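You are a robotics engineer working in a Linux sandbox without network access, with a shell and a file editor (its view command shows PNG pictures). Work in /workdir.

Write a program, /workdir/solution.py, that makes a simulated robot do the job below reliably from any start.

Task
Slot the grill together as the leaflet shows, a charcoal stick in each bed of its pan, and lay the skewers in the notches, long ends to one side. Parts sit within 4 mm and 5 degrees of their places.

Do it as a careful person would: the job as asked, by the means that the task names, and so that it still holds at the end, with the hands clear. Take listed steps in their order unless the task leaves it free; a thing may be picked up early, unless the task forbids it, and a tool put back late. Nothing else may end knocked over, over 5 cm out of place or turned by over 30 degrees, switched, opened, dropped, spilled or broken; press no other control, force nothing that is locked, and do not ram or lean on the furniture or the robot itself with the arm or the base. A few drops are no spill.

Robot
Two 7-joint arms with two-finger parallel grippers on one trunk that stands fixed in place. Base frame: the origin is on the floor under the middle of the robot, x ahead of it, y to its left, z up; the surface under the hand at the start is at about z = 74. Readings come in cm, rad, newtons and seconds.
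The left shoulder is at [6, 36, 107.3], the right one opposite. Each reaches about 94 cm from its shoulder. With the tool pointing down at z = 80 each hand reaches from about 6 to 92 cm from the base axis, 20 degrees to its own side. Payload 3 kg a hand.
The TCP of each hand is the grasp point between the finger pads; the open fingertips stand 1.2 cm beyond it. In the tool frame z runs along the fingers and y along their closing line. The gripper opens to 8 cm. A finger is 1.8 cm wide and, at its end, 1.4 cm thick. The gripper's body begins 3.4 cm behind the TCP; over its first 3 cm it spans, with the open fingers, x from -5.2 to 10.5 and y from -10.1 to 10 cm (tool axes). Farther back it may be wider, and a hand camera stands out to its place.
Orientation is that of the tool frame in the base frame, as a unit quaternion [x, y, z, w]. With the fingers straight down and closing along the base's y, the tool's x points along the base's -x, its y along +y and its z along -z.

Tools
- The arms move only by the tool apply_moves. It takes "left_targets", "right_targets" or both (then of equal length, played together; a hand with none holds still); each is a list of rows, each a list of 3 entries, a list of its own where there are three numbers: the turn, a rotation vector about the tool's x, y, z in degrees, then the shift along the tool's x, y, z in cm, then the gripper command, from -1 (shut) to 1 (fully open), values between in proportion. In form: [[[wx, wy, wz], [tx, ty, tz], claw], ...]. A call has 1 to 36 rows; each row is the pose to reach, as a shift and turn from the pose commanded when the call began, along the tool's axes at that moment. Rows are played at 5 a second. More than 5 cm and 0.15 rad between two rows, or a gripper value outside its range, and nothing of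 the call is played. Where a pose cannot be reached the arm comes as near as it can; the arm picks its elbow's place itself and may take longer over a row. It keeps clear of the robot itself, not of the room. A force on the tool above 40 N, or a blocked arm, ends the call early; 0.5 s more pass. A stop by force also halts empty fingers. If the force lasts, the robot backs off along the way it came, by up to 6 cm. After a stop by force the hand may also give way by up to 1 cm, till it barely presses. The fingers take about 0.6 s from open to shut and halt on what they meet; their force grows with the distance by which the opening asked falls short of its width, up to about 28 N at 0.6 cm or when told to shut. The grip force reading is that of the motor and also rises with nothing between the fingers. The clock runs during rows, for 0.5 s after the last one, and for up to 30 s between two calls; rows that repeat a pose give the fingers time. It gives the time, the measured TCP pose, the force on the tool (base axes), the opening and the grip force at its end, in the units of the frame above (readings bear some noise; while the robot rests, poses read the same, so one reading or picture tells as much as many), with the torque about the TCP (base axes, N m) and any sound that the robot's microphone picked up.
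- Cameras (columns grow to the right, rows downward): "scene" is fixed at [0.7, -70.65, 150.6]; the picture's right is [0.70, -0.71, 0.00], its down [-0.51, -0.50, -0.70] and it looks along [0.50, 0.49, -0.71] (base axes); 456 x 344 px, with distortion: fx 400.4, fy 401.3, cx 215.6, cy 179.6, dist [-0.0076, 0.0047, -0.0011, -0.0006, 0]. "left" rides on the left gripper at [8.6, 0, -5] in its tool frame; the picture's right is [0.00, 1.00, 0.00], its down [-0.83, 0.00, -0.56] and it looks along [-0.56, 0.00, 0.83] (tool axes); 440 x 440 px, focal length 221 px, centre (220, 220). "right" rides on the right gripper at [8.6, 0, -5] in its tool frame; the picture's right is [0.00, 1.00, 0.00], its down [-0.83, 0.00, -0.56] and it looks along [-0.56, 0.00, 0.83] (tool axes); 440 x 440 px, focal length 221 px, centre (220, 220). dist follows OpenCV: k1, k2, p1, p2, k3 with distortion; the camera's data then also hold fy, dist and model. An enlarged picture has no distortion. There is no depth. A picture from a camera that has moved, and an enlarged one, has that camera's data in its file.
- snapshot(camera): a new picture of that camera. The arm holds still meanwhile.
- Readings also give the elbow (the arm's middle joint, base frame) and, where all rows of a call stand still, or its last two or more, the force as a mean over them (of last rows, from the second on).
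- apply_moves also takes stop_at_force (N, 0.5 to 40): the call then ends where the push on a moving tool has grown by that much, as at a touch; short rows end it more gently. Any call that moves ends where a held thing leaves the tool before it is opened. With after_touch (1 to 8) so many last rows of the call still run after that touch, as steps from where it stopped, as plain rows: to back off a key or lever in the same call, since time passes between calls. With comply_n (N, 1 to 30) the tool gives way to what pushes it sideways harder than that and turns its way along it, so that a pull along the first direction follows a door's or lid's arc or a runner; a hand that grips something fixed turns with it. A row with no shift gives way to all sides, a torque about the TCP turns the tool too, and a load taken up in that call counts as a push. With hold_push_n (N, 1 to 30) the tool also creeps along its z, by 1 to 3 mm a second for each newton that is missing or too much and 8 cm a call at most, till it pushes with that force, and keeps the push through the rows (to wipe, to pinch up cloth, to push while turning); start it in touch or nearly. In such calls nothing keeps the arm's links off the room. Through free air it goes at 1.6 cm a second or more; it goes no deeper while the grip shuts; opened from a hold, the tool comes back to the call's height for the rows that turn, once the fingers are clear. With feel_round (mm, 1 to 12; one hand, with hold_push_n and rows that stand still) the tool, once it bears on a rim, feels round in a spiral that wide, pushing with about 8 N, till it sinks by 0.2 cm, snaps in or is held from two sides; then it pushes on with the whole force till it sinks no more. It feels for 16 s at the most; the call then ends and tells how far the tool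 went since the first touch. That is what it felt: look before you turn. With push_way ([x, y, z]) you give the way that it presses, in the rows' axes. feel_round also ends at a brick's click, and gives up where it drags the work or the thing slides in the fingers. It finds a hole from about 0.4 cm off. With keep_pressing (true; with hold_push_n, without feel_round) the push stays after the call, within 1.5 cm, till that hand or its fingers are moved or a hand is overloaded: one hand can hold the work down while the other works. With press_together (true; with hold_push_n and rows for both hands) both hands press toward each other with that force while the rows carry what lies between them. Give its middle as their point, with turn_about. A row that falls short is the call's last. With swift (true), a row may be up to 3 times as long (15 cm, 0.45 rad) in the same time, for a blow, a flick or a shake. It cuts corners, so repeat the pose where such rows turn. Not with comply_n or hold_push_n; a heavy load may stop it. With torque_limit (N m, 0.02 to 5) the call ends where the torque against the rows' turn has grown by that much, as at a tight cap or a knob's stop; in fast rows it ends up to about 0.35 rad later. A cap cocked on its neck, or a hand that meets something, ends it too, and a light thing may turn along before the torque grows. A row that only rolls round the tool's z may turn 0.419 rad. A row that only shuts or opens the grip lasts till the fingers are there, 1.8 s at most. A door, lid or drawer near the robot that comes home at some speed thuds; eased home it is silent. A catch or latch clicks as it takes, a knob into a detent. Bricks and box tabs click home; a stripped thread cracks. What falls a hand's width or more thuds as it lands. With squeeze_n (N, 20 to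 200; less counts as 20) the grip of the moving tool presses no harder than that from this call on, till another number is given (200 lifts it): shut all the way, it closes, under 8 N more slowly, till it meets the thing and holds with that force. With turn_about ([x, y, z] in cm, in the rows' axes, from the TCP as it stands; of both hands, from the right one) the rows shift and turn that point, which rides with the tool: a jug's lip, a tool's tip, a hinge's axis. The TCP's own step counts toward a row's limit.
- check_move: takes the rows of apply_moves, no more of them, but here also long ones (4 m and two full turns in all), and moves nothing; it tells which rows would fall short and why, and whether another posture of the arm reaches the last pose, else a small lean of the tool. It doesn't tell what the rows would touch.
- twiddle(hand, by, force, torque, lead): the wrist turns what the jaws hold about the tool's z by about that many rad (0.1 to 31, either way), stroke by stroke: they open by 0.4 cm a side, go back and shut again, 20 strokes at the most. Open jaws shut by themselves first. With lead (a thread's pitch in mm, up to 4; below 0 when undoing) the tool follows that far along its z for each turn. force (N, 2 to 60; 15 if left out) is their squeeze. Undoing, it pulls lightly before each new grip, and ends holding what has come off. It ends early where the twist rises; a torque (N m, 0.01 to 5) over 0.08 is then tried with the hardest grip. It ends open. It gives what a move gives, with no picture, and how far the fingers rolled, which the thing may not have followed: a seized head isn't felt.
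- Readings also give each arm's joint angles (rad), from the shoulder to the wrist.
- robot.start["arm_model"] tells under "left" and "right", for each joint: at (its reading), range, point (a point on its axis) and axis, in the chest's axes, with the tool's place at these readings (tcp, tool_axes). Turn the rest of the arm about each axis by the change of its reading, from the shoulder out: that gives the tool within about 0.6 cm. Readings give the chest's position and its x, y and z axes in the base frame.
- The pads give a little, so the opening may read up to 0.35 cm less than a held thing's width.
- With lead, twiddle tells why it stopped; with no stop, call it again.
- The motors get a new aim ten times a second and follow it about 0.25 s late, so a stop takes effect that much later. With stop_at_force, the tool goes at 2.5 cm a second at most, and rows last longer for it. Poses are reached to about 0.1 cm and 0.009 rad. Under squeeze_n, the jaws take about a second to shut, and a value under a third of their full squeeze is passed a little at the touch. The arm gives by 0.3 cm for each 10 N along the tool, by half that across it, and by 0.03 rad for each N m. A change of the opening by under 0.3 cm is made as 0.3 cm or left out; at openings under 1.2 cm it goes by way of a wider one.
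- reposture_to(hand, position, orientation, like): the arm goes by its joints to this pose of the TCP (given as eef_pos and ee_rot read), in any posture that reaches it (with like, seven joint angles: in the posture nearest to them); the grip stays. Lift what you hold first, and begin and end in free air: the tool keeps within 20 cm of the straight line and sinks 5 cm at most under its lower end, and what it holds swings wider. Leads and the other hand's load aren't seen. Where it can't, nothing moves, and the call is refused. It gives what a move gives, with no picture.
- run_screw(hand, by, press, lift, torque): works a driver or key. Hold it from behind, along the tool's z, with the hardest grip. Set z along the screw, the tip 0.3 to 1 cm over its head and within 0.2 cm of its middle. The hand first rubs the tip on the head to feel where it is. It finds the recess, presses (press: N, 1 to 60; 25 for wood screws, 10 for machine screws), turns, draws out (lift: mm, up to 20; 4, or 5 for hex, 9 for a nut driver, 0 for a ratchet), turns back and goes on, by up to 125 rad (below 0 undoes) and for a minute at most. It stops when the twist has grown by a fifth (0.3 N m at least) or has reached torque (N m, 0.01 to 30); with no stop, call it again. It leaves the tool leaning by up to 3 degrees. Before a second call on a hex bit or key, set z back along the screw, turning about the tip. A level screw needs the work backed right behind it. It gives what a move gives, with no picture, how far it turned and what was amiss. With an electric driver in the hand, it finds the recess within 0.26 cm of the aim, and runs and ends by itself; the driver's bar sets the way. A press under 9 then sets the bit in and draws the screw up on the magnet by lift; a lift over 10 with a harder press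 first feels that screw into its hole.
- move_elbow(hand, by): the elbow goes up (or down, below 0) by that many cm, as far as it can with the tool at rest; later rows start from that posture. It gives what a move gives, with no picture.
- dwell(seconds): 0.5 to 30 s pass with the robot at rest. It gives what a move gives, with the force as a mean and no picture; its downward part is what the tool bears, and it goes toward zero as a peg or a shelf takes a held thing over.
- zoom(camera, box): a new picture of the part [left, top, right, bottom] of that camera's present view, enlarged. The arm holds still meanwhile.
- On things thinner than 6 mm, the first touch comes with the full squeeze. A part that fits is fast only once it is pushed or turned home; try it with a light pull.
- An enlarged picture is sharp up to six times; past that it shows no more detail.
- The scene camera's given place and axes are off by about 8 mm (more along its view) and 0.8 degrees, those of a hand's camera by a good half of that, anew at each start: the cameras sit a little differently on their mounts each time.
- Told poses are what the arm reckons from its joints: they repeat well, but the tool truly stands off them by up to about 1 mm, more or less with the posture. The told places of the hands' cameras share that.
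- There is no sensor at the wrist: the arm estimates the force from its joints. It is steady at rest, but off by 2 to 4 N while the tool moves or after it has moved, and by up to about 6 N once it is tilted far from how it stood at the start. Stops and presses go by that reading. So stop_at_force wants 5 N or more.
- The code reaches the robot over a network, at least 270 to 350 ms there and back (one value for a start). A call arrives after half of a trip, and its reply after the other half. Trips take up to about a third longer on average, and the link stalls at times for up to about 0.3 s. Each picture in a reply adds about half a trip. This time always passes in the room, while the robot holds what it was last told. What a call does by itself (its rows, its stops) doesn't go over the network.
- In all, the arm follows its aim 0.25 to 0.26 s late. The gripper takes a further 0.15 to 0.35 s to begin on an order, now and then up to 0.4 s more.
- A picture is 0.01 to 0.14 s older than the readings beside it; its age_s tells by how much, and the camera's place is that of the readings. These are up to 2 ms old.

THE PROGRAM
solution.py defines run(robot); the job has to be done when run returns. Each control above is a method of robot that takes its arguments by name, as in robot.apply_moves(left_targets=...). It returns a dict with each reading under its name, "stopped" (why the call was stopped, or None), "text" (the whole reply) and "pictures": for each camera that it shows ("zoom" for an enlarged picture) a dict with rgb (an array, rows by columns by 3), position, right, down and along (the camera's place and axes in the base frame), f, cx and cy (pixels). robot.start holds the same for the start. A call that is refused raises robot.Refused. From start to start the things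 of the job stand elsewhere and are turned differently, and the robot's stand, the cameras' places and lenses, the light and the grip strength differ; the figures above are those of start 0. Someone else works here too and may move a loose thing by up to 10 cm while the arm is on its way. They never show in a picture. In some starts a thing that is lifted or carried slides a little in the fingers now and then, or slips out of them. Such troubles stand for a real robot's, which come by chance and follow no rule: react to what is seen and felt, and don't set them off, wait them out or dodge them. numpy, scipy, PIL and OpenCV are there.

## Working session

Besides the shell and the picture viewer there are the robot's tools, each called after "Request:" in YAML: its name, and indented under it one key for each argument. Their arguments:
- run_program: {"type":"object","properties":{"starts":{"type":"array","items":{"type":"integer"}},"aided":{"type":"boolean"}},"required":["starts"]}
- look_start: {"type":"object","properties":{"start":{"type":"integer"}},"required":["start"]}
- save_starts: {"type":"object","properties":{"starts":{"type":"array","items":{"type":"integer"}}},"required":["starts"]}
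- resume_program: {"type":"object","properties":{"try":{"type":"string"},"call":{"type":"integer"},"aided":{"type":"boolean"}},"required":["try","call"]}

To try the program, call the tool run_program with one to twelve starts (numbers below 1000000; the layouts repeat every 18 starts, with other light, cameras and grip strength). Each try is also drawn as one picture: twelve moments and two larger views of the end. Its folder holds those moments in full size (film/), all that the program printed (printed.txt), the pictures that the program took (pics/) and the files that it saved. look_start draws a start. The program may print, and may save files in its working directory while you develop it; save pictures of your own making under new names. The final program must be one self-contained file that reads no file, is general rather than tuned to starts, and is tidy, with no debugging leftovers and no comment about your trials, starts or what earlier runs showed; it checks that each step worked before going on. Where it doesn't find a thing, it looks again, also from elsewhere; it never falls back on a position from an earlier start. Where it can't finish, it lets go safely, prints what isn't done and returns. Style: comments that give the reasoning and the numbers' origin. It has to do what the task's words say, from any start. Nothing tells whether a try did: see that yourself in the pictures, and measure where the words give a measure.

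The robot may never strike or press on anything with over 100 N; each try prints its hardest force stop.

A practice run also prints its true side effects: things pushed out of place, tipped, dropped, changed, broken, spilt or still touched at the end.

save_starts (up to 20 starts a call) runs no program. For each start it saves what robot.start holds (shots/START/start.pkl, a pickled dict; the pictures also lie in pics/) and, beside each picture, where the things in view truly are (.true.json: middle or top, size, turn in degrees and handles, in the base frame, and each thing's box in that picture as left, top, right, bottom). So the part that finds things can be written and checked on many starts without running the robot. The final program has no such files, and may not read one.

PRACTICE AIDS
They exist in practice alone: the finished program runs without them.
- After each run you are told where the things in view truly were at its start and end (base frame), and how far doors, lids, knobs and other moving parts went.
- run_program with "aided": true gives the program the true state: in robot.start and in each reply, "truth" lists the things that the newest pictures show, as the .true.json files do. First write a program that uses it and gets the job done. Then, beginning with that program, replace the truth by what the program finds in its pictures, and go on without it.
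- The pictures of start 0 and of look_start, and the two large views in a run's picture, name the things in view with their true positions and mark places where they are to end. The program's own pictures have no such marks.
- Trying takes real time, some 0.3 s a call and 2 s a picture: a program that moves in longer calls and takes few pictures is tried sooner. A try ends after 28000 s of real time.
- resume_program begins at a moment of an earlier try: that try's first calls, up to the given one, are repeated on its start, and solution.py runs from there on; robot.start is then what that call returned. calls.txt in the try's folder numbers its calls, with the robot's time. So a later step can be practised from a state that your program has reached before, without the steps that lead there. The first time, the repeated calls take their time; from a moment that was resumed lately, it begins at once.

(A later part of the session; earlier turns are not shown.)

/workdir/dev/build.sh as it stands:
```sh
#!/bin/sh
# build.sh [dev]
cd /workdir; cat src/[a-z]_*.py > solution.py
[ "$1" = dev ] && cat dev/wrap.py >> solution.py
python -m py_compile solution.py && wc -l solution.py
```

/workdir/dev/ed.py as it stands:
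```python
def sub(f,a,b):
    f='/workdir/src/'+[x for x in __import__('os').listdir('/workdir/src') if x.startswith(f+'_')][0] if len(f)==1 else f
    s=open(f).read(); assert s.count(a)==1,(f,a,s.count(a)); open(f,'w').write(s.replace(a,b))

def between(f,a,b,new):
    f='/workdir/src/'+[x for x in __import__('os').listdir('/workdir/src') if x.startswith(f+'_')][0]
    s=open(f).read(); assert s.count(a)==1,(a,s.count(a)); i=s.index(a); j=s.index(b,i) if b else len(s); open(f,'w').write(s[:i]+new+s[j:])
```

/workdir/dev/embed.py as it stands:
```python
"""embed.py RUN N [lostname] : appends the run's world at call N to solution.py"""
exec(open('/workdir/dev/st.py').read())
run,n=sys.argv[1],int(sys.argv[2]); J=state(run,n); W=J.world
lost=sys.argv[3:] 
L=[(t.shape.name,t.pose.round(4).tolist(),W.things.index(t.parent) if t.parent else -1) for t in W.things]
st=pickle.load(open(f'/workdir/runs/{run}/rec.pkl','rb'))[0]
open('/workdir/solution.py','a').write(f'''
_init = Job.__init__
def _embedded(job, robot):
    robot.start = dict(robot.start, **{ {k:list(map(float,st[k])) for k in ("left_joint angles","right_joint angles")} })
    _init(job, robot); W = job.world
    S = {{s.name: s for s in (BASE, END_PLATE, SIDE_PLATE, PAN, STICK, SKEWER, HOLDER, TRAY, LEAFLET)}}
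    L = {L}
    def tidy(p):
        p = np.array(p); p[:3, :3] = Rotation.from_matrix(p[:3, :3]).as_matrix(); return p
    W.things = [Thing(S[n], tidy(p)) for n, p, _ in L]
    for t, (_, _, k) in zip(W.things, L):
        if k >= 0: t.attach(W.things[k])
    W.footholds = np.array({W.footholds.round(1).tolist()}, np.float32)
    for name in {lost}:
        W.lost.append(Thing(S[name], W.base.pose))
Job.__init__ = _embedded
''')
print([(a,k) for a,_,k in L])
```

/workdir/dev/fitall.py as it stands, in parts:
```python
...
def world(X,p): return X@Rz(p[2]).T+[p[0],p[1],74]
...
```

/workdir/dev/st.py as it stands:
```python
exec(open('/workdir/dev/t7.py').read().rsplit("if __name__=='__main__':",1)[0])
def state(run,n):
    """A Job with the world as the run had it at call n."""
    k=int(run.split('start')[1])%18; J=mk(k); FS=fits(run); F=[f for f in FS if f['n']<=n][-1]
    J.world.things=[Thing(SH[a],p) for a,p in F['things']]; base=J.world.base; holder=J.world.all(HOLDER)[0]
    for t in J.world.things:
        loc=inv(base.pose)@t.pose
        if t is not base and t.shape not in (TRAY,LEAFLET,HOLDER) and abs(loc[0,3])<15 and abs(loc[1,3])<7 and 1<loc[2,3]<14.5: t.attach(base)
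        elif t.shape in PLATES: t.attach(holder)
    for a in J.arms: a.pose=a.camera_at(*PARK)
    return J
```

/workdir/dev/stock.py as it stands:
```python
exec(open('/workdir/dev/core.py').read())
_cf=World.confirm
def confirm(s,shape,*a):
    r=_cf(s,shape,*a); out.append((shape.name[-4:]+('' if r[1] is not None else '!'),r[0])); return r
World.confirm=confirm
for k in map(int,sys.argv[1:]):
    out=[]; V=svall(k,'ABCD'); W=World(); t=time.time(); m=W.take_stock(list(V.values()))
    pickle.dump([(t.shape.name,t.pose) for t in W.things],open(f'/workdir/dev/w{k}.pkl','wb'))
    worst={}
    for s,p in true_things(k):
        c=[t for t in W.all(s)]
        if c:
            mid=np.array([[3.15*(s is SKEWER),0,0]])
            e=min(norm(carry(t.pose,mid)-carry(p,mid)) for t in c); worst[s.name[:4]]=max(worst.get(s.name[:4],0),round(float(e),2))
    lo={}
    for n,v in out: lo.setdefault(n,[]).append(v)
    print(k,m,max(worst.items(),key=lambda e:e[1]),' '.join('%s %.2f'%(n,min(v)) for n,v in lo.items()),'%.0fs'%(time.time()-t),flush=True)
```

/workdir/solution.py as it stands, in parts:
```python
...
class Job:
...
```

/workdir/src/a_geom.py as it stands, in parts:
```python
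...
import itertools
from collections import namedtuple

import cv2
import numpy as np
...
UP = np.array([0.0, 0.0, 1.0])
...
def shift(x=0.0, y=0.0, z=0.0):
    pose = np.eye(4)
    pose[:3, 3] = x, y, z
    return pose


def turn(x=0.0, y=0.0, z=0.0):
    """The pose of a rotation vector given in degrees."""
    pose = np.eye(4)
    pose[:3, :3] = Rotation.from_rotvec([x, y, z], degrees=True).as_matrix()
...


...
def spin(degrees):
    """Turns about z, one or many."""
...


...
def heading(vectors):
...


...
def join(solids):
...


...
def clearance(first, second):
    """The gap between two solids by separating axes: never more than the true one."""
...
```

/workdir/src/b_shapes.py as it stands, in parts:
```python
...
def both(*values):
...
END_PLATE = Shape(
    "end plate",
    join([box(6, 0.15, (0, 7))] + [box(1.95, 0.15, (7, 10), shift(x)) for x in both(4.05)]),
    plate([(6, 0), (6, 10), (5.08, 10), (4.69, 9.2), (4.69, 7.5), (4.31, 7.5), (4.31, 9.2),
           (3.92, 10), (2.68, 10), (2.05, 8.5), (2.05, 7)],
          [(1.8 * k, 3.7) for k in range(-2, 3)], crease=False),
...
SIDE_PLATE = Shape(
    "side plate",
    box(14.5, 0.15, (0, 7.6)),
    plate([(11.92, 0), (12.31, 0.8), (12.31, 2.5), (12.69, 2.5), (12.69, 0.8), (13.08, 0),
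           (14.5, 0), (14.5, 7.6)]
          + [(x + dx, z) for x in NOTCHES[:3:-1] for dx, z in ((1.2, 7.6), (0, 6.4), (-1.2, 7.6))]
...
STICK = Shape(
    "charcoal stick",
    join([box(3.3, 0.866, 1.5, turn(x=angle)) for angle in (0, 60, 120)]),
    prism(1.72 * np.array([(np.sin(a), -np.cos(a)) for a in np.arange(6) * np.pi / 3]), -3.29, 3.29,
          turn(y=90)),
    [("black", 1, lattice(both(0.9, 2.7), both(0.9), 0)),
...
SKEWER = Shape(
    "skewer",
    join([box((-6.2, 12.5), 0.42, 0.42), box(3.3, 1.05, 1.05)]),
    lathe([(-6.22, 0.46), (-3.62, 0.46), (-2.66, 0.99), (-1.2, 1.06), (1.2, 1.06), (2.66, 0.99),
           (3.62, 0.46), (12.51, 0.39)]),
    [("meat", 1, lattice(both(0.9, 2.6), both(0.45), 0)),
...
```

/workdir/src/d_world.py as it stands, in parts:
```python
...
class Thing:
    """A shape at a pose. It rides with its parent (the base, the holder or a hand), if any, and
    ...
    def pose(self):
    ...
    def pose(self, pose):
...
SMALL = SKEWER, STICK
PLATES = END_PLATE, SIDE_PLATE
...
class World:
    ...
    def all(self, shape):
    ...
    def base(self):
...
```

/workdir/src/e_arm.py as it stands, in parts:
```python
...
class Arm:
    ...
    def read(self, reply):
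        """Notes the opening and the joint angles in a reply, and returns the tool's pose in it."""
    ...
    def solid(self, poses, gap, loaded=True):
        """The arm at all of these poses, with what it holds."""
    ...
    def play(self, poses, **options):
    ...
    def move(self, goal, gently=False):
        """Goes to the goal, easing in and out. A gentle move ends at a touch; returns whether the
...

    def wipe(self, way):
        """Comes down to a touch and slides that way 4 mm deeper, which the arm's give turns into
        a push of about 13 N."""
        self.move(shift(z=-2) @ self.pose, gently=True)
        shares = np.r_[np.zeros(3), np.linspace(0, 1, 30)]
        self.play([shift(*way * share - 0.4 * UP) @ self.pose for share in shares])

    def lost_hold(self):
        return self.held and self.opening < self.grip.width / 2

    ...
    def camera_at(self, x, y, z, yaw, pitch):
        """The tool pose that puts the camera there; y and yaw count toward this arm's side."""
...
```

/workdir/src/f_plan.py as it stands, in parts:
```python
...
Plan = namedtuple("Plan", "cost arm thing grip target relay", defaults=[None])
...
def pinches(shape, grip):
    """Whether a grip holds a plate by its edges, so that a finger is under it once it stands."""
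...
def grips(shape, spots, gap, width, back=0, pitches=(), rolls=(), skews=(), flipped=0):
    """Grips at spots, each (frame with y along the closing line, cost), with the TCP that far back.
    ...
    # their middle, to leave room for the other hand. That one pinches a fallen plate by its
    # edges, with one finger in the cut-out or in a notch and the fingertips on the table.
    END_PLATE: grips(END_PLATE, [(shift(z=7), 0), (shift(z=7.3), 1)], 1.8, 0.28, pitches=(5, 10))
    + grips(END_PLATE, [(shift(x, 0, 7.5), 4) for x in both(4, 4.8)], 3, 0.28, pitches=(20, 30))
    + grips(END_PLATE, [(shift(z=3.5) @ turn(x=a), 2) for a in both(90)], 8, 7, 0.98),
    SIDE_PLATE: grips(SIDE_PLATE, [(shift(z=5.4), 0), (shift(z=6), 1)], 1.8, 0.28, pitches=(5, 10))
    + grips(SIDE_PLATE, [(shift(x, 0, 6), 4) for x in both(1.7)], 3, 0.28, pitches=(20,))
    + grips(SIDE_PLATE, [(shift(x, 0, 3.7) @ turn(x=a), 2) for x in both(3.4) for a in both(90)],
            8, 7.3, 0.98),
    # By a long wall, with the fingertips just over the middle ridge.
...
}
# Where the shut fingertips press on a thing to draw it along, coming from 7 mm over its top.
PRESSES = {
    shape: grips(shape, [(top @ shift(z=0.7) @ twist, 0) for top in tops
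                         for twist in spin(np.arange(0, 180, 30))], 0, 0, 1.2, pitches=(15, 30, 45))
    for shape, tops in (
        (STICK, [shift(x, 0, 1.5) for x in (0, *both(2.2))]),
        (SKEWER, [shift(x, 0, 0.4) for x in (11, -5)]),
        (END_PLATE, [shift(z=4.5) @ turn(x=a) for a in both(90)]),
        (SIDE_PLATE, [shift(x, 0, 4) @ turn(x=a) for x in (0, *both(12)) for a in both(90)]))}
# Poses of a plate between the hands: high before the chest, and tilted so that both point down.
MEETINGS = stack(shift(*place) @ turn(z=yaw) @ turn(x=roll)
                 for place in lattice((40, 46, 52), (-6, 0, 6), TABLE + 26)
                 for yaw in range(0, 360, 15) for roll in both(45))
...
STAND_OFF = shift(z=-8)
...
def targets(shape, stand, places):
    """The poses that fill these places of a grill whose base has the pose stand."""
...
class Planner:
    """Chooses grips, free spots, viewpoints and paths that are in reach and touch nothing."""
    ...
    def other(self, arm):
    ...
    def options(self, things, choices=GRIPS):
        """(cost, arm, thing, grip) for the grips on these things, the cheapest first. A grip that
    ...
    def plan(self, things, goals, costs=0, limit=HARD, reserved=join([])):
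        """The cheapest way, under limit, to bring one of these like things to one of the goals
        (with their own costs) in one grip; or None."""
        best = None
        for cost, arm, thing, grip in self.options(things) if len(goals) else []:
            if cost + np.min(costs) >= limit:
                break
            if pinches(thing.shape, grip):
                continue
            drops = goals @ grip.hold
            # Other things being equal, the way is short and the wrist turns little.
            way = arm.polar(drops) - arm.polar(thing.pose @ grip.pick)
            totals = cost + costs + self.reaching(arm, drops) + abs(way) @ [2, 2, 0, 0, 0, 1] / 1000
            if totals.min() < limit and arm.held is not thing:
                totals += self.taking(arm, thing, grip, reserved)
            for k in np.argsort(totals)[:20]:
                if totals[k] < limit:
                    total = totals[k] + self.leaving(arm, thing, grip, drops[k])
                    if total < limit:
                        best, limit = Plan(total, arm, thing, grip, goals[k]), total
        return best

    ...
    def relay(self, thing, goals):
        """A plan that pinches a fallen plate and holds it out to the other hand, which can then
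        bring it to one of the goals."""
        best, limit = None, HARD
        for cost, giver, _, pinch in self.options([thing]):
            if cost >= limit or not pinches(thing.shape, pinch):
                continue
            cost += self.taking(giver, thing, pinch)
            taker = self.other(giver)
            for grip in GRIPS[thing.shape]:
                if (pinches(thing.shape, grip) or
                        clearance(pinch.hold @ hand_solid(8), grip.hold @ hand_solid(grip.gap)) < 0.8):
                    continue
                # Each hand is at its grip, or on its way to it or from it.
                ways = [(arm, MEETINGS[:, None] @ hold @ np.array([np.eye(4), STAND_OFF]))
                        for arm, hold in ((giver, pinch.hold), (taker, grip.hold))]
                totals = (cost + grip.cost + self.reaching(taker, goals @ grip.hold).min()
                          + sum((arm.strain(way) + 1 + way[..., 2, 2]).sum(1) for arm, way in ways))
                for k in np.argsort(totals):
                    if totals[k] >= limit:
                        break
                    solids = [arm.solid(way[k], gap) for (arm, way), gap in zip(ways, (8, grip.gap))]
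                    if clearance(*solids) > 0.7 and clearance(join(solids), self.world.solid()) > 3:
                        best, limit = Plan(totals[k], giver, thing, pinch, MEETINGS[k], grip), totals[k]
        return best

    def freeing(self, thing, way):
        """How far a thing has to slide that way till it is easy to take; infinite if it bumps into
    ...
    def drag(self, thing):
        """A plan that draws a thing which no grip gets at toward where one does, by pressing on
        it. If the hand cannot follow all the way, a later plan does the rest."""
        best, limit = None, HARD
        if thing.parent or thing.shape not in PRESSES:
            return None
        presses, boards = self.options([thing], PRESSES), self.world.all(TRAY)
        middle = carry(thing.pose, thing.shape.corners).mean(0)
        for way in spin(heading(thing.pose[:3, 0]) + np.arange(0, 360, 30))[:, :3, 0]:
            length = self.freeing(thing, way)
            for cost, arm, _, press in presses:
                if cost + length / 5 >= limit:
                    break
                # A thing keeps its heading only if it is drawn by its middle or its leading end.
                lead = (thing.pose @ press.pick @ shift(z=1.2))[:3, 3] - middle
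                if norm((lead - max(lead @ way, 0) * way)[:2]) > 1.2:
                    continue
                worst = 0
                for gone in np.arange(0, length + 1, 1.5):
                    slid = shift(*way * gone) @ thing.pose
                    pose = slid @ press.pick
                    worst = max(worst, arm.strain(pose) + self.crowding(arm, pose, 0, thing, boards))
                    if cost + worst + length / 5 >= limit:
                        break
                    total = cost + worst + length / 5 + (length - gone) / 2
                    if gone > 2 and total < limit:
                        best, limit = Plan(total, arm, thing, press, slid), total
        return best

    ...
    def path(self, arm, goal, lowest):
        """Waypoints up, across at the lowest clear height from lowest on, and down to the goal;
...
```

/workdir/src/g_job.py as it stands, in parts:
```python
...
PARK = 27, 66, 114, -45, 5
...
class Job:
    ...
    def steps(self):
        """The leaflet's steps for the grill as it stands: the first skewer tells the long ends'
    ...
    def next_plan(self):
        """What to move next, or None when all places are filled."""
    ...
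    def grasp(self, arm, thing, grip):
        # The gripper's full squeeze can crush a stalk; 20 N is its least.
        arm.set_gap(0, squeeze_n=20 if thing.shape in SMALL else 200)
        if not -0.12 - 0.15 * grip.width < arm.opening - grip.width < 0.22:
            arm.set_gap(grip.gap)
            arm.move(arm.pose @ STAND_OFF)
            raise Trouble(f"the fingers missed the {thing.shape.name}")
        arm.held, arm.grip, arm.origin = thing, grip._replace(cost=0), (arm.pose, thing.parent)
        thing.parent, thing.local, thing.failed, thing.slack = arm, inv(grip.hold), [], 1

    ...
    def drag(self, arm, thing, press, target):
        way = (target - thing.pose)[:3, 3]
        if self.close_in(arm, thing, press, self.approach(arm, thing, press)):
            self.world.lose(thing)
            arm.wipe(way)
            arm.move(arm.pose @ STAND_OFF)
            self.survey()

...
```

```bash
cd /workdir; cat > /tmp/e.py <<'E'
exec(open('/workdir/dev/ed.py').read())
between('e','    def wipe(self, way):','    def lost_hold','''    def wipe(self, way):
        """Comes down to a touch and slides that way 2.5 mm deeper, which the arm's give turns
        into a push of about 8 N."""
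        self.move(shift(z=-2) @ self.pose, gently=True)
        shares = np.r_[0, 0, np.linspace(0, 1, int(1.4 * norm(way)) + 3)]
        self.play([shift(*way * share - 0.25 * UP) @ self.pose for share in shares])

''')
sub('f','''    # edges, with one finger in the cut-out or in a notch and the fingertips on the table.''','''    # edges, with one finger in the cut-out or on a tooth.''')
sub('f','for a in both(90)], 8, 7, 0.98),','for a in both(90)], 8, 7, 1.4),')
sub('f','''    + grips(SIDE_PLATE, [(shift(x, 0, 6), 4) for x in both(1.7)], 3, 0.28, pitches=(20,))
    + grips(SIDE_PLATE, [(shift(x, 0, 3.7) @ turn(x=a), 2) for x in both(3.4) for a in both(90)],
            8, 7.3, 0.98),''','''    + grips(SIDE_PLATE, [(shift(x, 0, 6), 4) for x in both(3.3)], 3, 0.28, pitches=(20,))
    + grips(SIDE_PLATE, [(shift(x, 0, 3.8) @ turn(x=a), 2) for x in both(1.7) for a in both(90)],
            8, 7.6, 1.4),''')
sub('f','''# Where the shut fingertips press on a thing to draw it along, coming from 7 mm over its top.
PRESSES = {
    shape: grips(shape, [(top @ shift(z=0.7) @ twist, 0) for top in tops
                         for twist in spin(np.arange(0, 180, 30))], 0, 0, 1.2, pitches=(15, 30, 45))
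''','''# Where the shut fingertips press on a thing to draw it along, coming from 7 mm over its top.
# They lean, since they chatter when they stand flat.
PRESSES = {
    shape: grips(shape, [(top @ shift(z=0.7) @ twist @ turn(y=lean), abs(lean) / 15)
                         for top in tops for twist in spin(np.arange(0, 180, 30))
                         for lean in both(18, 30, 45)], 0, 0, 1.2)
''')
sub('g','''        # The gripper's full squeeze can crush a stalk; 20 N is its least.
''','''        if pinches(thing.shape, grip):
            # The pads get at so thin an edge only with the fingertips on the table.
            arm.move(shift(z=-0.9) @ arm.pose, gently=True)
        # The gripper's full squeeze can crush a stalk; 20 N is its least.
''')
E
python /tmp/e.py; dev/build.sh dev; python dev/embed.py 028_start36 87 "side plate" | cut -c1-700
```

```text
2080 solution.py
[('base', -1), ('leaflet', -1), ('plate holder', -1), ('end plate', 0), ('end plate', 0), ('side plate', 2), ('pan', 0), ('skewer board', -1), ('skewer', -1), ('skewer', -1), ('skewer', -1), ('skewer', -1), ('skewer', -1), ('skewer', -1), ('skewer', -1), ('charcoal stick', 0), ('charcoal stick', 0), ('charcoal stick', 0), ('charcoal stick', 0), ('side plate', 2)]
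```

```bash
cd /workdir; sed -i 's/elif t.shape in PLATES: t.attach(holder)/elif t.shape in PLATES and t.pose[2,2]>.8: t.attach(holder)/' dev/st.py; dev/build.sh dev; python dev/embed.py 028_start36 91 | cut -c380-700
```

```text
2080 solution.py
```

Request:
resume_program:
  try: "028_start36"
  call: 332
  aided: true

```text
start 36: the program ran to its end; ended at 2794 s after 651 calls; force stops 2, the hardest at 40 N; side effects: none; picture: runs/033_start36/film.png
truly, at the start (base frame, cm): grill base middle [55.5, -15.0, 76.0], turned -90.0 degrees; grill end plate middle [51.7, 8.3, 79.8], turned -83.0 degrees; notched side plate middle [50.7, 16.3, 78.6], turned 7.0 degrees; grill end plate middle [52.2, 4.4, 79.8], turned -83.0 degrees; notched side plate middle [51.2, 12.3, 78.6], turned 7.0 degrees; charcoal pan middle [40.6, -14.2, 75.2], turned -96.0 degrees; charcoal stick middle [32.0, 13.5, 75.5], turned 11.0 degrees; charcoal stick middle [60.0, 35.4, 75.5], turned -92.0 degrees; charcoal stick middle [53.6, 24.1, 75.5], turned -108.0 degrees; charcoal stick middle [76.9, 0.3, 75.5], turned 138.0 degrees; pork skewer middle [34.9, -48.5, 76.1], turned -3.0 degrees; pork skewer middle [53.4, -33.1, 75.1], turned -90.0 degrees; pork skewer middle [43.5, -49.0, 76.1], turned -3.0 degrees; pork skewer middle [29.6, -17.8, 75.1], turned 171.0 degrees; pork skewer middle [52.1, -49.5, 76.1], turned -3.0 degrees; pork skewer middle [56.4, -49.7, 76.1], turned -3.0 degrees
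truly, at the end (base frame, cm): grill base middle [55.5, -15.0, 76.0], turned -90.0 degrees; grill end plate middle [55.4, -2.5, 80.6], turned -90.0 degrees; notched side plate middle [50.9, -15.1, 84.4], turned -90.0 degrees; grill end plate middle [55.4, -27.5, 80.6], turned -90.0 degrees; notched side plate middle [59.9, -15.1, 84.4], turned 90.0 degrees; charcoal pan middle [55.3, -15.1, 81.7], turned -90.0 degrees; charcoal stick middle [55.3, -6.7, 82.4], turned -91.0 degrees; charcoal stick middle [55.4, -23.3, 82.4], turned -89.0 degrees; charcoal stick middle [55.3, -12.3, 82.4], turned -90.0 degrees; charcoal stick middle [55.3, -17.9, 82.4], turned 90.0 degrees; pork skewer middle [52.2, -25.3, 87.6], turned -90.0 degrees; pork skewer middle [52.2, -4.9, 87.6], turned -90.0 degrees; pork skewer middle [52.3, -8.3, 87.6], turned -90.0 degrees; pork skewer middle [52.4, -21.9, 87.6], turned -90.0 degrees; pork skewer middle [52.3, -11.7, 87.6], turned -90.0 degrees; pork skewer middle [52.3, -18.5, 87.6], turned -90.0 degrees
#300 Trouble: the left arm has no free way.
#302 Trouble: the side plate slipped out of the fingers.
#555 Trouble: the fingers missed the skewer.
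The grill is built and laid.
calls 651 time 2793 cpu 239
```

```bash
cd /workdir; grep -E "PLAN|TROUBLE|REPLY.*(limit|left the)|fit side plate 1 " runs/033_start36/log.txt | sed -E 's/ +/ /g' | cut -c1-150 | sed -n 1,52p
```

```text
#33 t919 PLAN left side plate cost 9.6 from [ 71.6 -16.6 74.17] y-91.4 to [71.86 -6.1 74.17] y-91.4 grip [ 12.19 1.84 -3.68 89.55 -60.36 34.37] 1.7s
#37 t940 fit side plate 1 [ 71.55 -16.55 74.13] y-91.7 step [-0.04 -0.02 0.05 0.01 -0.23 -0.03] sup 0.87 err [-0.05 0.06 0.03]
#59 t1000 PLAN left charcoal stick cost 3.0 from [ 54.9 -12.14 82.37] y-1.9 to [ 55.49 -12.2 82.37] y-0.4 grip [ 0. 0. -0.62 0. 0. 0. ] 0.4s
#75 t1049 PLAN left side plate cost 9.3 from [ 71.7 -15.16 74.16] y-91.9 to [72. -6.16 74.16] y-91.9 grip [ 12.32 1.84 -3.81 91.68 -37.5 9.64] 2.2s
#79 t1061 fit side plate 1 [ 71.62 -15.1 74.13] y-92.1 step [-0.05 -0.02 0.08 0.01 -0.16 -0.01] sup 0.94 err [-0.07 0.14 0.03]
#103 t1123 PLAN left side plate cost 6.2 from [ 71.84 -11.84 74.17] y-92.6 to [72.24 -2.85 74.17] y-92.6 grip [ 12.37 1.84 -4. 89.19 -14.13 -14.13] 1.
#106 t1151 fit side plate 1 [ 71.81 -11.83 74.14] y-92.6 step [-0.01 -0.01 0.03 0.01 -0.06 0. ] sup 0.97 err [0.02 0.05 0.04]
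#128 t1208 PLAN left side plate cost 4.4 from [ 71.89 -10.28 74.16] y-93.0 to [72.51 1.7 74.16] y-93.0 grip [ 12. 1.84 -3.63 82.32 -82.32 59.81] 1.9s
#132 t1238 fit side plate 1 [ 71.85 -10.24 74.13] y-93.1 step [-0.04 -0.02 0.05 0. -0.1 -0.01] sup 0.95 err [-0.05 0.06 0.03]
#155 t1301 PLAN right side plate cost 4.5 from [71.97 -9.12 74.16] y-92.9 to [72.58 2.87 74.16] y-92.9 grip [ -0. 1.84 -3.63 82.32 -82.32 59.81] 1.7s
#158 t1326 fit side plate 1 [71.87 -9.08 74.19] y-93.0 step [-0.03 0.04 0.1 -0.02 -0.08 -0.01] sup 0.99 err [-0.12 0.12 0.09]
#162 t1338 REPLY stopped in row 11 (right hand): the force on the tool passed its limit at 40 N (the readings are from after the stop); the commanded 
#181 t1390 PLAN left side plate cost 4.1 from [72.05 -8.34 74.15] y-92.8 to [72.49 0.65 74.15] y-92.8 grip [ 12. 1.84 -3.63 82.32 82.32 -59.81] 1.4s
#185 t1415 fit side plate 1 [72.04 -8.29 74.13] y-92.8 step [-0.05 -0.02 0.02 0.01 -0.04 0. ] sup 0.98 err [0.04 0.1 0.03]
#207 t1472 PLAN left side plate cost 3.5 from [72.17 -6.26 74.15] y-92.8 to [72.6 2.73 74.15] y-92.8 grip [11.63 1.84 -4. 89.19 14.13 14.13] 1.3s
#210 t1498 fit side plate 1 [72.2 -6.24 74.13] y-92.6 step [-0.03 -0.02 -0.04 0.01 0.11 -0. ] sup 0.92 err [0.01 0.04 0.03]
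#232 t1555 PLAN right side plate cost 3.5 from [72.25 -5.51 74.15] y-93.2 to [72.58 0.48 74.15] y-93.2 grip [ 11.63 1.84 -4. -18.62 117.56 -117.56] 2.
#236 t1589 fit side plate 1 [72.3 -5.4 74.18] y-93.1 step [-0.11 0.03 -0.05 -0.01 0.1 -0.03] sup 0.98 err [0. 0.1 0.08]
#240 t1600 REPLY stopped in row 7 (right hand): the force on the tool passed its limit at 40 N (the readings are from after the stop); the commanded p
#260 t1653 PLAN left side plate cost 2.9 from [72.29 -4.87 74.15] y-93.3 to [72.72 2.61 74.15] y-93.3 grip [ 0.32 1.84 -3.81 91.68 -37.5 9.64] 1.6s
#264 t1683 fit side plate 1 [72.26 -4.89 74.11] y-93.4 step [ 0.02 -0.04 0.02 0.02 -0.06 -0.01] sup 0.88 err [-0.03 0.03 0.01]
#286 t1742 PLAN right side plate cost 11.2 from [72.79 -1.41 74.15] y-94.2 to [ 52. 0. 100.] y-105.0 grip [ 1.7 1.4 -3.8 0. 127.28 -127.28] 0.7s
#290 t1770 fit side plate 1 [72.74 -1.37 74.13] y-94.1 step [-0.03 -0.02 0.05 0.01 0.14 0.03] sup 0.99 err [-0.05 0.1 0.03]
#293 t1776 fit side plate 1 [72.74 -1.34 74.12] y-94.1 step [-0.03 -0.03 0. 0.02 0.01 0.06] sup 0.98 err [-0.05 0.13 0.02]
#300 t1793 TROUBLE the left arm has no free way
#302 t1797 REPLY stopped in row 11 (right hand): the held thing left the tool; the commanded pose is now the measured one ['heard: thud']
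#302 t1797 TROUBLE the side plate slipped out of the fingers
#343 t1917 PLAN left side plate cost 2.1 from [70.53 0.63 74.14] y-82.7 to [74.11 3.35 74.14] y-82.7 grip [ -0. 1.84 -3.63 82.32 -82.32 59.81] 0.9s
#347 t1938 fit side plate 1 [70.56 0.65 74.11] y-82.7 step [-0.02 -0.04 -0.04 -0. 0.03 0. ] sup 0.96 err [-0.01 0.07 0.01]
#370 t1999 PLAN left side plate cost 2.1 from [71.25 1.09 74.15] y-82.6 to [75.71 1.67 74.15] y-82.6 grip [ 0.19 1.84 -3.68 89.55 -60.36 34.37] 0.7s
#375 t2028 fit side plate 1 [71.26 1.09 74.11] y-82.6 step [-0. -0.04 -0.01 0.01 -0. -0.02] sup 0.89 err [-0.01 0. 0.01]
#397 t2087 PLAN left side plate cost 11.3 from [72.11 1.28 74.15] y-82.3 to [ 40. -6. 100.] y0.0 grip [ 1.7 1.4 -3.8 90. 0. 0. ] 0.7s
#400 t2110 fit side plate 1 [72.18 1.22 74.11] y-82.4 step [ 0.06 -0.04 -0.06 0.02 -0.11 -0.02] sup 0.96 err [0.01 0.02 0.01]
#403 t2116 fit side plate 1 [72.16 1.21 74.09] y-82.4 step [ 0.01 -0.06 0.02 0.03 0.02 -0.01] sup 0.98 err [-0.01 0.01 -0.01]
#412 t2139 fit side plate 1 [ 39.78 -5.68 100.24] y-0.8 step [-0.22 0.4 -0.06 0.25 -0.23 -0.91] sup 0.96 err [-0.03 0.02 0.12]
#417 t2153 PLAN right side plate cost 0.1 from [ 39.78 -5.68 100.24] y-0.8 to [ 59.91 -14.93 80.57] y89.9 grip [-3.3 0. -6. 0. 20. 0. ] 0.0s
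#422 t2173 fit side plate 1 [ 59.81 -15.12 92.51] y89.2 step [-0.27 -0. -0.07 0.04 -0.43 -0.35] sup 0.87 err [-0.07 -0.26 0.01]
#425 t2184 fit side plate 1 [ 59.88 -14.67 80.95] y89.8 step [ 0.27 0.04 0.23 -0.25 0.2 -0.04] sup 0.95 err [-0.04 0.04 0.05]
#428 t2190 fit side plate 1 [ 59.9 -14.93 80.7 ] y89.8 step [ 0.01 0.02 0. 0.06 -0.14 -0.03] sup 0.95 err [0.01 0.16 0.1 ]
#428 t2190 PLAN right side plate cost 0.2 from [50.72 16.13 74.71] y7.5 to [ 50.92 -14.92 80.69] y-90.2 grip [ 0. 0. -5.4 -0. -0. -180. ] 0.2s
#433 t2211 fit side plate 1 [50.69 16.13 74.83] y7.4 step [-0. -0.02 0.01 -0.18 -0.07 -0.06] sup 0.78 err [-0.01 0.05 0.03]
#436 t2219 fit side plate 1 [50.67 16.11 74.86] y7.5 step [-0.02 -0.02 0.03 -0.22 -0.01 0.08] sup 0.99 err [-0.03 0.04 0.06]
#446 t2247 fit side plate 1 [ 50.8 -14.95 88.13] y-89.7 step [ 0.07 0.01 -0.11 -0.1 0.04 0.28] sup 0.85 err [ 0.02 0.06 -0.07]
#449 t2256 fit side plate 1 [ 50.9 -15.01 80.73] y-89.6 step [ 0.03 -0. 0.09 0.16 0.45 0.22] sup 0.89 err [-0.01 0.06 -0.07]
#452 t2260 fit side plate 1 [ 50.87 -14.99 80.64] y-89.6 step [ 0. -0.04 0.02 0.11 0.14 0.25] sup 0.90 err [-0.04 0.1 0.04]
#452 t2260 PLAN right skewer cost 0.3 from [32.92 2.93 75.09] y-150.2 to [55.37 -4.77 87.66] y-179.8 grip [-6.3 0. -0.5 0. 0. 0. ] 0.1s
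#475 t2319 PLAN right skewer cost 0.5 from [ 43.64 -45.88 76.08] y-93.3 to [55.37 -8.18 87.7 ] y-180.0 grip [-6.3 0. -0.5 0. 0. 0. ] 0.1s
#497 t2377 PLAN right skewer cost 0.9 from [ 52.2 -46.4 76.06] y-93.2 to [ 55.37 -11.58 87.66] y-179.9 grip [-6.3 0. -0.5 0. 0. 0. ] 0.1s
#519 t2438 PLAN right skewer cost 0.9 from [ 60.78 -46.88 76.11] y-93.2 to [ 55.37 -15.02 87.66] y180.0 grip [-6.3 0. -0.5 0. 0. 0. ] 0.1s
#541 t2498 PLAN right skewer cost 0.3 from [ 56.49 -46.64 76.06] y-93.2 to [ 55.34 -18.43 87.65] y180.0 grip [-6.3 0. -0.5 0. 0. 0. ] 0.0s
#555 t2536 TROUBLE the fingers missed the skewer
#574 t2585 PLAN right skewer cost 1.0 from [ 49.29 -48.11 76.13] y-99.8 to [ 55.35 -18.37 87.58] y179.9 grip [-7.5 0. -0.5 0. 0. 0. ] 0.0s
```

```bash
cd /workdir; cat > /tmp/e.py <<'E'
exec(open('/workdir/dev/ed.py').read())
between('e','    def wipe(self, way):','    def lost_hold','''    def wipe(self, way, depth):
        """Comes down to a touch and slides that way, so much deeper."""
        self.move(shift(z=-2) @ self.pose, gently=True)
        shares = np.r_[0, 0, np.linspace(0, 1, int(1.4 * norm(way)) + 3)]
        self.play([shift(*way * share - depth * UP) @ self.pose for share in shares])

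''')
between('f','# Where the shut fingertips press','# Poses of a plate between','''# Where the shut fingertips come down, from 7 mm up, to slide a thing: on top of a small one, and
# behind an edge of a plate, which is too smooth to be drawn. They chatter unless they lean.
PRESSES = {
    shape: grips(shape, [(top @ shift(z=0.7) @ twist @ turn(y=lean), abs(lean) / 15)
                         for top in tops for twist in spin(np.arange(0, 180, 30))
                         for lean in both(18, 30, 45)], 0, 0, 1.2)
    for shape, tops in (
        (STICK, [shift(x, 0, 1.5) for x in (0, *both(2.2))]),
        (SKEWER, [shift(x, 0, 0.4) for x in (11, -5)]),
        (END_PLATE, [shift(x, 0, z) @ turn(x=a) for a in both(90)
                     for x, z in ((8.2, 4.5), (-8.2, 4.5), (0, -2.2), (0, 12.2))]),
        (SIDE_PLATE, [shift(x, 0, z) @ turn(x=a) for a in both(90)
                      for x, z in ((16.7, 3.8), (-16.7, 3.8), (0, -2.2), (0, 9.8))]))}
''')
sub('f','''                # A thing keeps its heading only if it is drawn by its middle or its leading end.
                lead = (thing.pose @ press.pick @ shift(z=1.2))[:3, 3] - middle
''','''                # A thing keeps its heading only if its middle lies in line with the fingertips.
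                lead = (thing.pose @ press.pick @ shift(z=1.2))[:3, 3] - middle
                lead *= -1 if thing.shape in PLATES else 1
''')
sub('f','''        """A plan that draws a thing which no grip gets at toward where one does, by pressing on
        it. If the hand cannot follow all the way, a later plan does the rest."""''','''        """A plan that slides a thing which no grip gets at toward where one does. If the hand
        cannot follow all the way, a later plan does the rest."""''')
sub('g','''            arm.wipe(way)
''','''            # The arm's give turns 2.5 mm into a push of about 8 N.
            arm.wipe(way, 0.25 if thing.shape in SMALL else -0.03)
''')
sub('f','''                    if clearance(*solids) > 0.7 and clearance(join(solids), self.world.solid()) > 3:
                        best, limit = Plan(totals[k], giver, thing, pinch, MEETINGS[k], grip), totals[k]
        return best
''','''                    plan = Plan(totals[k], giver, thing, pinch, MEETINGS[k], grip)
                    if (clearance(*solids) > 0.7 and clearance(join(solids), self.world.solid()) > 3
                            and self.gets_to_meeting(plan)):
                        best, limit = plan, plan.cost
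        return best

    def gets_to_meeting(self, plan):
        """Whether the hand that takes a plate over has a path past the one that holds it out."""
        giver, taker = copy(plan.arm), copy(self.other(plan.arm))
        giver.pose, giver.gap = plan.target @ plan.grip.hold, 8
        giver.held = Thing(plan.thing.shape, inv(plan.grip.hold))
        taker.pose, taker.gap = taker.camera_at(*PARK), plan.relay.gap
        goal = plan.target @ plan.relay.pick @ STAND_OFF
        return Planner(self.world, [giver, taker]).path(taker, goal, 0)
''')
sub('a','from collections import namedtuple\n','from collections import namedtuple\nfrom copy import copy\n')
E
python /tmp/e.py; cat > /tmp/q.py <<'E'
exec(open('/workdir/dev/st.py').read())
for n in (37,290):
    J=state('033_start36',n); t=[t for t in J.world.all(SIDE_PLATE) if t.parent is None][0]
    t0=time.time(); p=J.next_plan(); print(p.thing.shape.name,p.arm.side,p.thing.pose[:3,3],p.cost,p.target[:3,3],heading(p.target[:3,0]),(t.pose@p.grip.pick)[:3,3],(t.pose@p.grip.pick)[:3,2],time.time()-t0)
    t0=time.time(); p=J.planner.drag(t); print(p and (p.arm.side,p.cost,p.target[:3,3],(t.pose@p.grip.pick)[:3,3],(t.pose@p.grip.pick)[:3,2]),time.time()-t0)
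    t0=time.time(); p=J.planner.relay(t,targets(SIDE_PLATE,J.world.base.pose,J.steps()[3][1])); print(p and (p.arm.side,p.cost,p.target[:3,3],heading(p.target[:3,0])),time.time()-t0)
E
python /tmp/q.py
```

```text
Traceback (most recent call last):
  File "/tmp/q.py", line 4, in <module>
    t0=time.time(); p=J.next_plan(); print(p.thing.shape.name,p.arm.side,p.thing.pose[:3,3],p.cost,p.target[:3,3],heading(p.target[:3,0]),(t.pose@p.grip.pick)[:3,3],(t.pose@p.grip.pick)[:3,2],time.time()-t0)
                      ~~~~~~~~~~~^^
  File "/workdir/src/g_job.py", line 164, in next_plan
    raise Trouble(f"there is no way to get a {shape.name} to its place")
Trouble: there is no way to get a side plate to its place
```

```bash
cd /workdir; cat > /tmp/q.py <<'E'
exec(open('/workdir/dev/st.py').read())
J=state('033_start36',37); t=[t for t in J.world.all(SIDE_PLATE) if t.parent is None][0]; P=J.planner
print(len(PRESSES[SIDE_PLATE]))
for way in spin(heading(t.pose[:3, 0]) + np.arange(0, 360, 90))[:, :3, 0]: print(way,P.freeing(t,way))
for c,a,_,g in P.options([t],PRESSES):
    p=t.pose@g.pick
    if p[1,3]<-28 and c<99:
        S=a.solid(p @ np.array([shift(z=-back) for back in (0, 2, 4, 6, 8)]), 0, False)
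        print(a.side,'%.1f'%c,p[:3,3],p[:3,2],p[:3,0],[(o.shape.name,round(float(clearance(S,o.solid)),2)) for o in J.world.things if o is not t and clearance(S,o.solid)<1])
E
python /tmp/q.py | head -24
```

```text
500
[-0.02 -1.    0.  ] inf
[ 1.   -0.02  0.  ] inf
[0.02 1.   0.  ] 19.5
[-1.    0.02  0.  ] inf
right 1.2 [ 67.38 -33.57  76.01] [ 0.01  0.31 -0.95] [-0.02 -0.95 -0.31] [('leaflet', -3.69)]
right 1.2 [ 67.4  -32.83  76.01] [-0.01 -0.31 -0.95] [-0.02 -0.95  0.31] [('base', 0.76), ('leaflet', -3.69), ('end plate', -0.89), ('pan', -0.1)]
right 1.2 [ 67.57 -33.52  76.01] [-0.15  0.27 -0.95] [-0.45  0.84  0.31] [('leaflet', -4.18), ('end plate', -0.07)]
right 1.2 [ 67.57 -33.52  76.01] [-0.15  0.27 -0.95] [ 0.45 -0.84 -0.31] [('leaflet', -4.18)]
right 1.2 [ 67.21 -32.87  76.01] [ 0.15 -0.27 -0.95] [-0.46  0.84 -0.31] [('base', -0.64), ('leaflet', -2.13), ('end plate', -0.39), ('pan', -0.8), ('charcoal stick', -0.17)]
right 1.2 [ 67.21 -32.87  76.01] [ 0.15 -0.27 -0.95] [ 0.46 -0.84  0.31] [('base', 0.76), ('leaflet', -2.13), ('end plate', -1.19)]
right 1.2 [ 67.7  -33.39  76.01] [-0.26  0.16 -0.95] [-0.81  0.5   0.31] [('leaflet', -2.23), ('end plate', -0.36)]
right 1.2 [ 67.7  -33.39  76.01] [-0.26  0.16 -0.95] [ 0.81 -0.5  -0.31] [('leaflet', -5.7)]
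right 1.2 [ 67.76 -33.21  76.01] [-0.31  0.01 -0.95] [-0.95  0.02  0.31] [('leaflet', -0.68)]
right 1.2 [ 67.76 -33.21  76.01] [-0.31  0.01 -0.95] [ 0.95 -0.02 -0.31] [('leaflet', -5.72)]
right 1.2 [ 67.71 -33.02  76.01] [-0.27 -0.15 -0.95] [-0.84 -0.46  0.31] [('leaflet', -2.22)]
right 1.2 [ 67.58 -32.88  76.01] [-0.16 -0.26 -0.95] [-0.5  -0.81  0.31] [('base', 0.65), ('leaflet', -4.18), ('end plate', -2.15), ('pan', -0.16)]
right 1.2 [ 67.2  -33.51  76.01] [ 0.16  0.26 -0.95] [-0.5  -0.81 -0.31] [('leaflet', -2.13), ('end plate', -0.41), ('pan', 0.17), ('skewer', -0.18)]
right 1.3 [ 67.07 -33.    76.01] [ 0.26 -0.16 -0.95] [-0.81  0.5  -0.31] [('base', -1.26), ('end plate', -3.57), ('pan', -3.05), ('charcoal stick', -1.03)]
right 1.3 [ 67.07 -33.    76.01] [ 0.26 -0.16 -0.95] [ 0.81 -0.5   0.31] [('base', 0.76), ('leaflet', -0.31), ('end plate', -0.96)]
right 1.4 [ 67.06 -33.38  76.01] [ 0.27  0.15 -0.95] [-0.84 -0.45 -0.31] [('base', 0.65), ('end plate', -2.39), ('pan', -0.94), ('skewer', 0.65)]
right 2.0 [ 66.86 -33.48  72.43] [0.44 0.24 0.87] [ 0.76  0.41 -0.5 ] [('skewer board', -8.87), ('skewer', -5.19), ('skewer', -5.46)]
right 2.0 [ 66.79 -33.18  72.43] [ 0.5  -0.01  0.87] [ 0.87 -0.02 -0.5 ] [('skewer board', -7.83), ('skewer', 0.54), ('skewer', -1.79), ('skewer', -2.8)]
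right 2.0 [ 67.37 -33.8   75.9 ] [ 0.01  0.5  -0.87] [-0.02 -0.87 -0.5 ] [('leaflet', -4.0)]
```

```bash
cd /workdir; cat > /tmp/e.py <<'E'
exec(open('/workdir/dev/ed.py').read())
between('f','# Where the shut fingertips come down','# Poses of a plate between','''# Where the shut fingertips press on a thing to draw it along, coming from 7 mm over its top.
# They lean, since they chatter when they stand flat.
PRESSES = {
    shape: grips(shape, [(top @ shift(z=0.7) @ twist @ turn(y=lean), abs(lean) / 15)
                         for top in tops for twist in spin(np.arange(0, 180, 30))
                         for lean in both(18, 30, 45)], 0, 0, 1.2)
    for shape, tops in (
        (STICK, [shift(x, 0, 1.5) for x in (0, *both(2.2))]),
        (SKEWER, [shift(x, 0, 0.4) for x in (11, -5)]),
        (END_PLATE, [shift(z=4.5) @ turn(x=a) for a in both(90)]),
        (SIDE_PLATE, [shift(x, 0, 4) @ turn(x=a) for x in (0, *both(11)) for a in both(90)]))}
''')
sub('f','''                # A thing keeps its heading only if its middle lies in line with the fingertips.
                lead = (thing.pose @ press.pick @ shift(z=1.2))[:3, 3] - middle
                lead *= -1 if thing.shape in PLATES else 1
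''','''                # A thing keeps its heading only if it is drawn by its middle or its leading end.
                lead = (thing.pose @ press.pick @ shift(z=1.2))[:3, 3] - middle
''')
sub('g','''            # The arm's give turns 2.5 mm into a push of about 8 N.
            arm.wipe(way, 0.25 if thing.shape in SMALL else -0.03)
''','''            # The arm's give turns each mm into over 3 N; a plate is heavy and smooth.
            arm.wipe(way, 0.25 if thing.shape in SMALL else 0.6)
''')
sub('f','''        """A plan that slides a thing which no grip gets at toward where one does. If the hand
        cannot follow all the way, a later plan does the rest."""''','''        """A plan that draws a thing which no grip gets at toward where one does, by pressing on
        it. If the hand cannot follow all the way, a later plan does the rest."""''')
E
python /tmp/e.py; dev/build.sh dev; python dev/embed.py 033_start36 106 >/dev/null; cat >> solution.py <<'E'
_seat = Job.seat
def _stop(job, arm, target):
    _seat(job, arm, target); raise SystemError("enough")
Job.seat = _stop
E
```

```text
2092 solution.py
```

Request:
resume_program:
  try: "033_start36"
  call: 435
  aided: true

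```text
start 36: the program ran to its end; ended at 1465 s after 112 calls; force stops 0; side effects: none; picture: runs/034_start36/film.png
truly, at the start (base frame, cm): grill base middle [55.5, -15.0, 76.0], turned -90.0 degrees; grill end plate middle [51.7, 8.3, 79.8], turned -83.0 degrees; notched side plate middle [50.7, 16.3, 78.6], turned 7.0 degrees; grill end plate middle [52.2, 4.4, 79.8], turned -83.0 degrees; notched side plate middle [51.2, 12.3, 78.6], turned 7.0 degrees; charcoal pan middle [40.6, -14.2, 75.2], turned -96.0 degrees; charcoal stick middle [32.0, 13.5, 75.5], turned 11.0 degrees; charcoal stick middle [60.0, 35.4, 75.5], turned -92.0 degrees; charcoal stick middle [53.6, 24.1, 75.5], turned -108.0 degrees; charcoal stick middle [76.9, 0.3, 75.5], turned 138.0 degrees; pork skewer middle [34.9, -48.5, 76.1], turned -3.0 degrees; pork skewer middle [53.4, -33.1, 75.1], turned -90.0 degrees; pork skewer middle [43.5, -49.0, 76.1], turned -3.0 degrees; pork skewer middle [29.6, -17.8, 75.1], turned 171.0 degrees; pork skewer middle [52.1, -49.5, 76.1], turned -3.0 degrees; pork skewer middle [56.4, -49.7, 76.1], turned -3.0 degrees
truly, at the end (base frame, cm): grill base middle [55.5, -15.0, 76.0], turned -90.0 degrees; grill end plate middle [55.4, -2.5, 80.6], turned -90.0 degrees; notched side plate middle [50.7, 16.1, 78.6], turned 7.0 degrees; grill end plate middle [55.4, -27.5, 80.6], turned -90.0 degrees; notched side plate middle [59.9, -15.0, 84.4], turned 90.0 degrees; charcoal pan middle [55.3, -15.1, 81.7], turned -90.0 degrees; charcoal stick middle [55.3, -6.7, 82.4], turned -91.0 degrees; charcoal stick middle [55.3, -23.3, 82.4], turned -89.0 degrees; charcoal stick middle [55.3, -12.3, 82.4], turned -90.0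 degrees; charcoal stick middle [55.3, -17.9, 82.4], turned 90.0 degrees; pork skewer middle [34.9, -48.5, 76.1], turned -3.0 degrees; pork skewer middle [30.3, 1.4, 75.1], turned -60.0 degrees; pork skewer middle [43.5, -49.0, 76.1], turned -3.0 degrees; pork skewer middle [29.6, -17.8, 75.1], turned 171.0 degrees; pork skewer middle [52.1, -49.5, 76.1], turned -3.0 degrees; pork skewer middle [56.4, -49.7, 76.1], turned -3.0 degrees
Not done: 1 x side plate, 7 x skewer.
le "solution.py", line 2087, in run
    _run(rec)
    ~~~~^^^^^
  File "solution.py", line 2021, in run
    job.work()
    ~~~~~~~~^^
  File "solution.py", line 1991, in work
    if self.carry_out(plan):
       ~~~~~~~~~~~~~~^^^^^^
  File "solution.py", line 1969, in carry_out
    self.put(arm, target)
    ~~~~~~~~^^^^^^^^^^^^^
  File "solution.py", line 1940, in put
    self.seat(arm, target)
    ~~~~~~~~~^^^^^^^^^^^^^
  File "solution.py", line 2111, in _stop
    _seat(job, arm, target); raise SystemError("enough")
                             ^^^^^^^^^^^^^^^^^^^^^^^^^^^
SystemError: enough

calls 112 time 1465 cpu 45
```

```bash
cd /workdir; grep -E "PLAN|TROUBLE|REPLY.*(limit|left the)" runs/034_start36/log.txt | sed -E 's/ +/ /g' | cut -c1-120; grep -A1 "as much as was asked" runs/034_start36/log.txt | grep -c play; grep -E "play . [0-9]+ .* 7[56]\.[0-9]+ *\].*op 0.0" runs/034_start36/log.txt | cut -c1-130
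```

```text
#26 t1177 PLAN left side plate cost 6.9 from [ 71.78 -11.95 74.18] y-92.5 to [72.24 -1.46 74.18] y-92.5 grip [ 11.37 1.8
#52 t1256 PLAN left side plate cost 2.4 from [71.98 -3.32 74.17] y-94.4 to [72.44 2.67 74.17] y-94.4 grip [ 0.19 1.84 -3
#78 t1344 PLAN left side plate cost 9.8 from [72.39 0.65 74.17] y-94.2 to [ 40. -6. 100.] y0.0 grip [ 1.7 1.4 -3.8 90. 0
#98 t1412 PLAN right side plate cost 0.1 from [ 39.84 -5.54 100.23] y-0.9 to [ 59.87 -15.01 80.63] y90.0 grip [-3.3 0. -
3
#32 t1205   play l 23 [68.33 -0.29 75.98] y87.1 off 0.08 0.1 op 0.0 F [0.7, 1.5, 0.4] elb [ 3.  7. -2.] gentle
#34 t1212   play l 19 [68.87 10.12 75.13] y87.0 off 0.64 0.3 op 0.0 F [-0.8, -4.5, 10.6] elb [ 2.  9. -2.] 
#58 t1293   play l 23 [68.35 -2.74 75.95] y25.2 off 0.11 0.2 op 0.0 F [0.4, 1.0, -0.4] elb [ 2.  4. -1.] gentle
#60 t1298   play l 13 [68.93  3.13 75.12] y25.4 off 0.67 0.3 op 0.0 F [-0.9, -4.7, 9.2] elb [ 2.  5. -1.] 
```

```bash
cd /workdir; cp -r src dev/src_034; (timeout 560 python dev/stock.py 0 1 2 3 4 5 6 7 8 > /tmp/s0.txt 2>&1 & timeout 560 python dev/stock.py 9 10 11 12 13 14 15 16 17 > /tmp/s1.txt 2>&1; wait); cat /tmp/s0.txt /tmp/s1.txt | cut -c1-170; dev/build.sh dev
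```

```text
0 True ('char', 0.29) base 1.83 flet 1.65 lder 1.73 pan 1.78 oard 1.79 ewer 1.65 tick 1.92 19s
1 True ('char', 0.18) base 1.78 flet 1.58 lder 1.65 pan 1.70 oard 1.73 ewer 1.70 tick 1.77 20s
2 True ('skew', 0.21) base 1.79 flet 1.69 lder 1.67 pan 1.71 oard 1.54 ewer 1.80 tick 1.84 16s
3 True ('pan', 0.2) base 1.84 flet 1.65 lder 1.66 pan 1.68 oard 1.69 ewer 1.70 tick 1.79 15s
4 True ('skew', 0.29) base 1.88 flet 1.61 lder 1.66 pan 1.70 oard 1.77 ewer 1.61 tick 1.67 17s
5 True ('skew', 0.25) base 1.87 flet 1.66 lder 1.65 pan 1.76 oard 1.78 ewer 1.56 tick 1.89 19s
6 True ('skew', 0.29) base 1.80 flet 1.61 lder 1.73 pan 1.74 oard 1.71 ewer 1.77 tick 1.89 16s
7 True ('pan', 0.32) base 1.84 flet 1.52 lder 1.59 pan 1.72 oard 1.63 ewer 1.53 tick 1.62 19s
8 True ('skew', 0.32) base 1.84 flet 1.67 lder 1.74 pan 1.72 oard 1.69 ewer 1.77 tick 1.88 18s
9 True ('pan', 0.33) base 1.70 flet 1.79 lder 1.62 pan 1.79 oard 1.51 ewer 1.55 tick 1.77 20s
10 True ('skew', 0.35) base 1.87 flet 1.61 lder 1.70 pan 1.79 oard 1.74 ewer 1.53 tick 1.87 17s
11 True ('skew', 0.29) base 1.77 flet 1.54 lder 1.53 pan 1.69 oard 1.71 ewer 1.51 tick 1.69 18s
12 True ('skew', 0.21) base 1.90 flet 1.69 lder 1.67 pan 1.78 oard 1.80 ewer 1.75 tick 1.87 15s
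13 True ('skew', 0.2) base 1.77 flet 1.69 lder 1.59 pan 1.76 oard 1.72 ewer 1.74 tick 1.74 14s
14 True ('skew', 0.25) base 1.82 flet 1.67 lder 1.64 pan 1.70 oard 1.83 ewer 1.76 tick 1.64 19s
15 True ('char', 0.26) base 1.62 flet 1.57 lder 1.67 pan 1.81 oard 1.69 ewer 1.51 tick 1.76 18s
16 True ('skew', 0.17) base 1.85 flet 1.72 lder 1.74 pan 1.77 oard 1.79 ewer 1.82 tick 1.90 19s
17 True ('pan', 0.14) base 1.85 flet 1.64 lder 1.63 pan 1.73 oard 1.72 ewer 1.79 tick 1.86 19s
2092 solution.py
```

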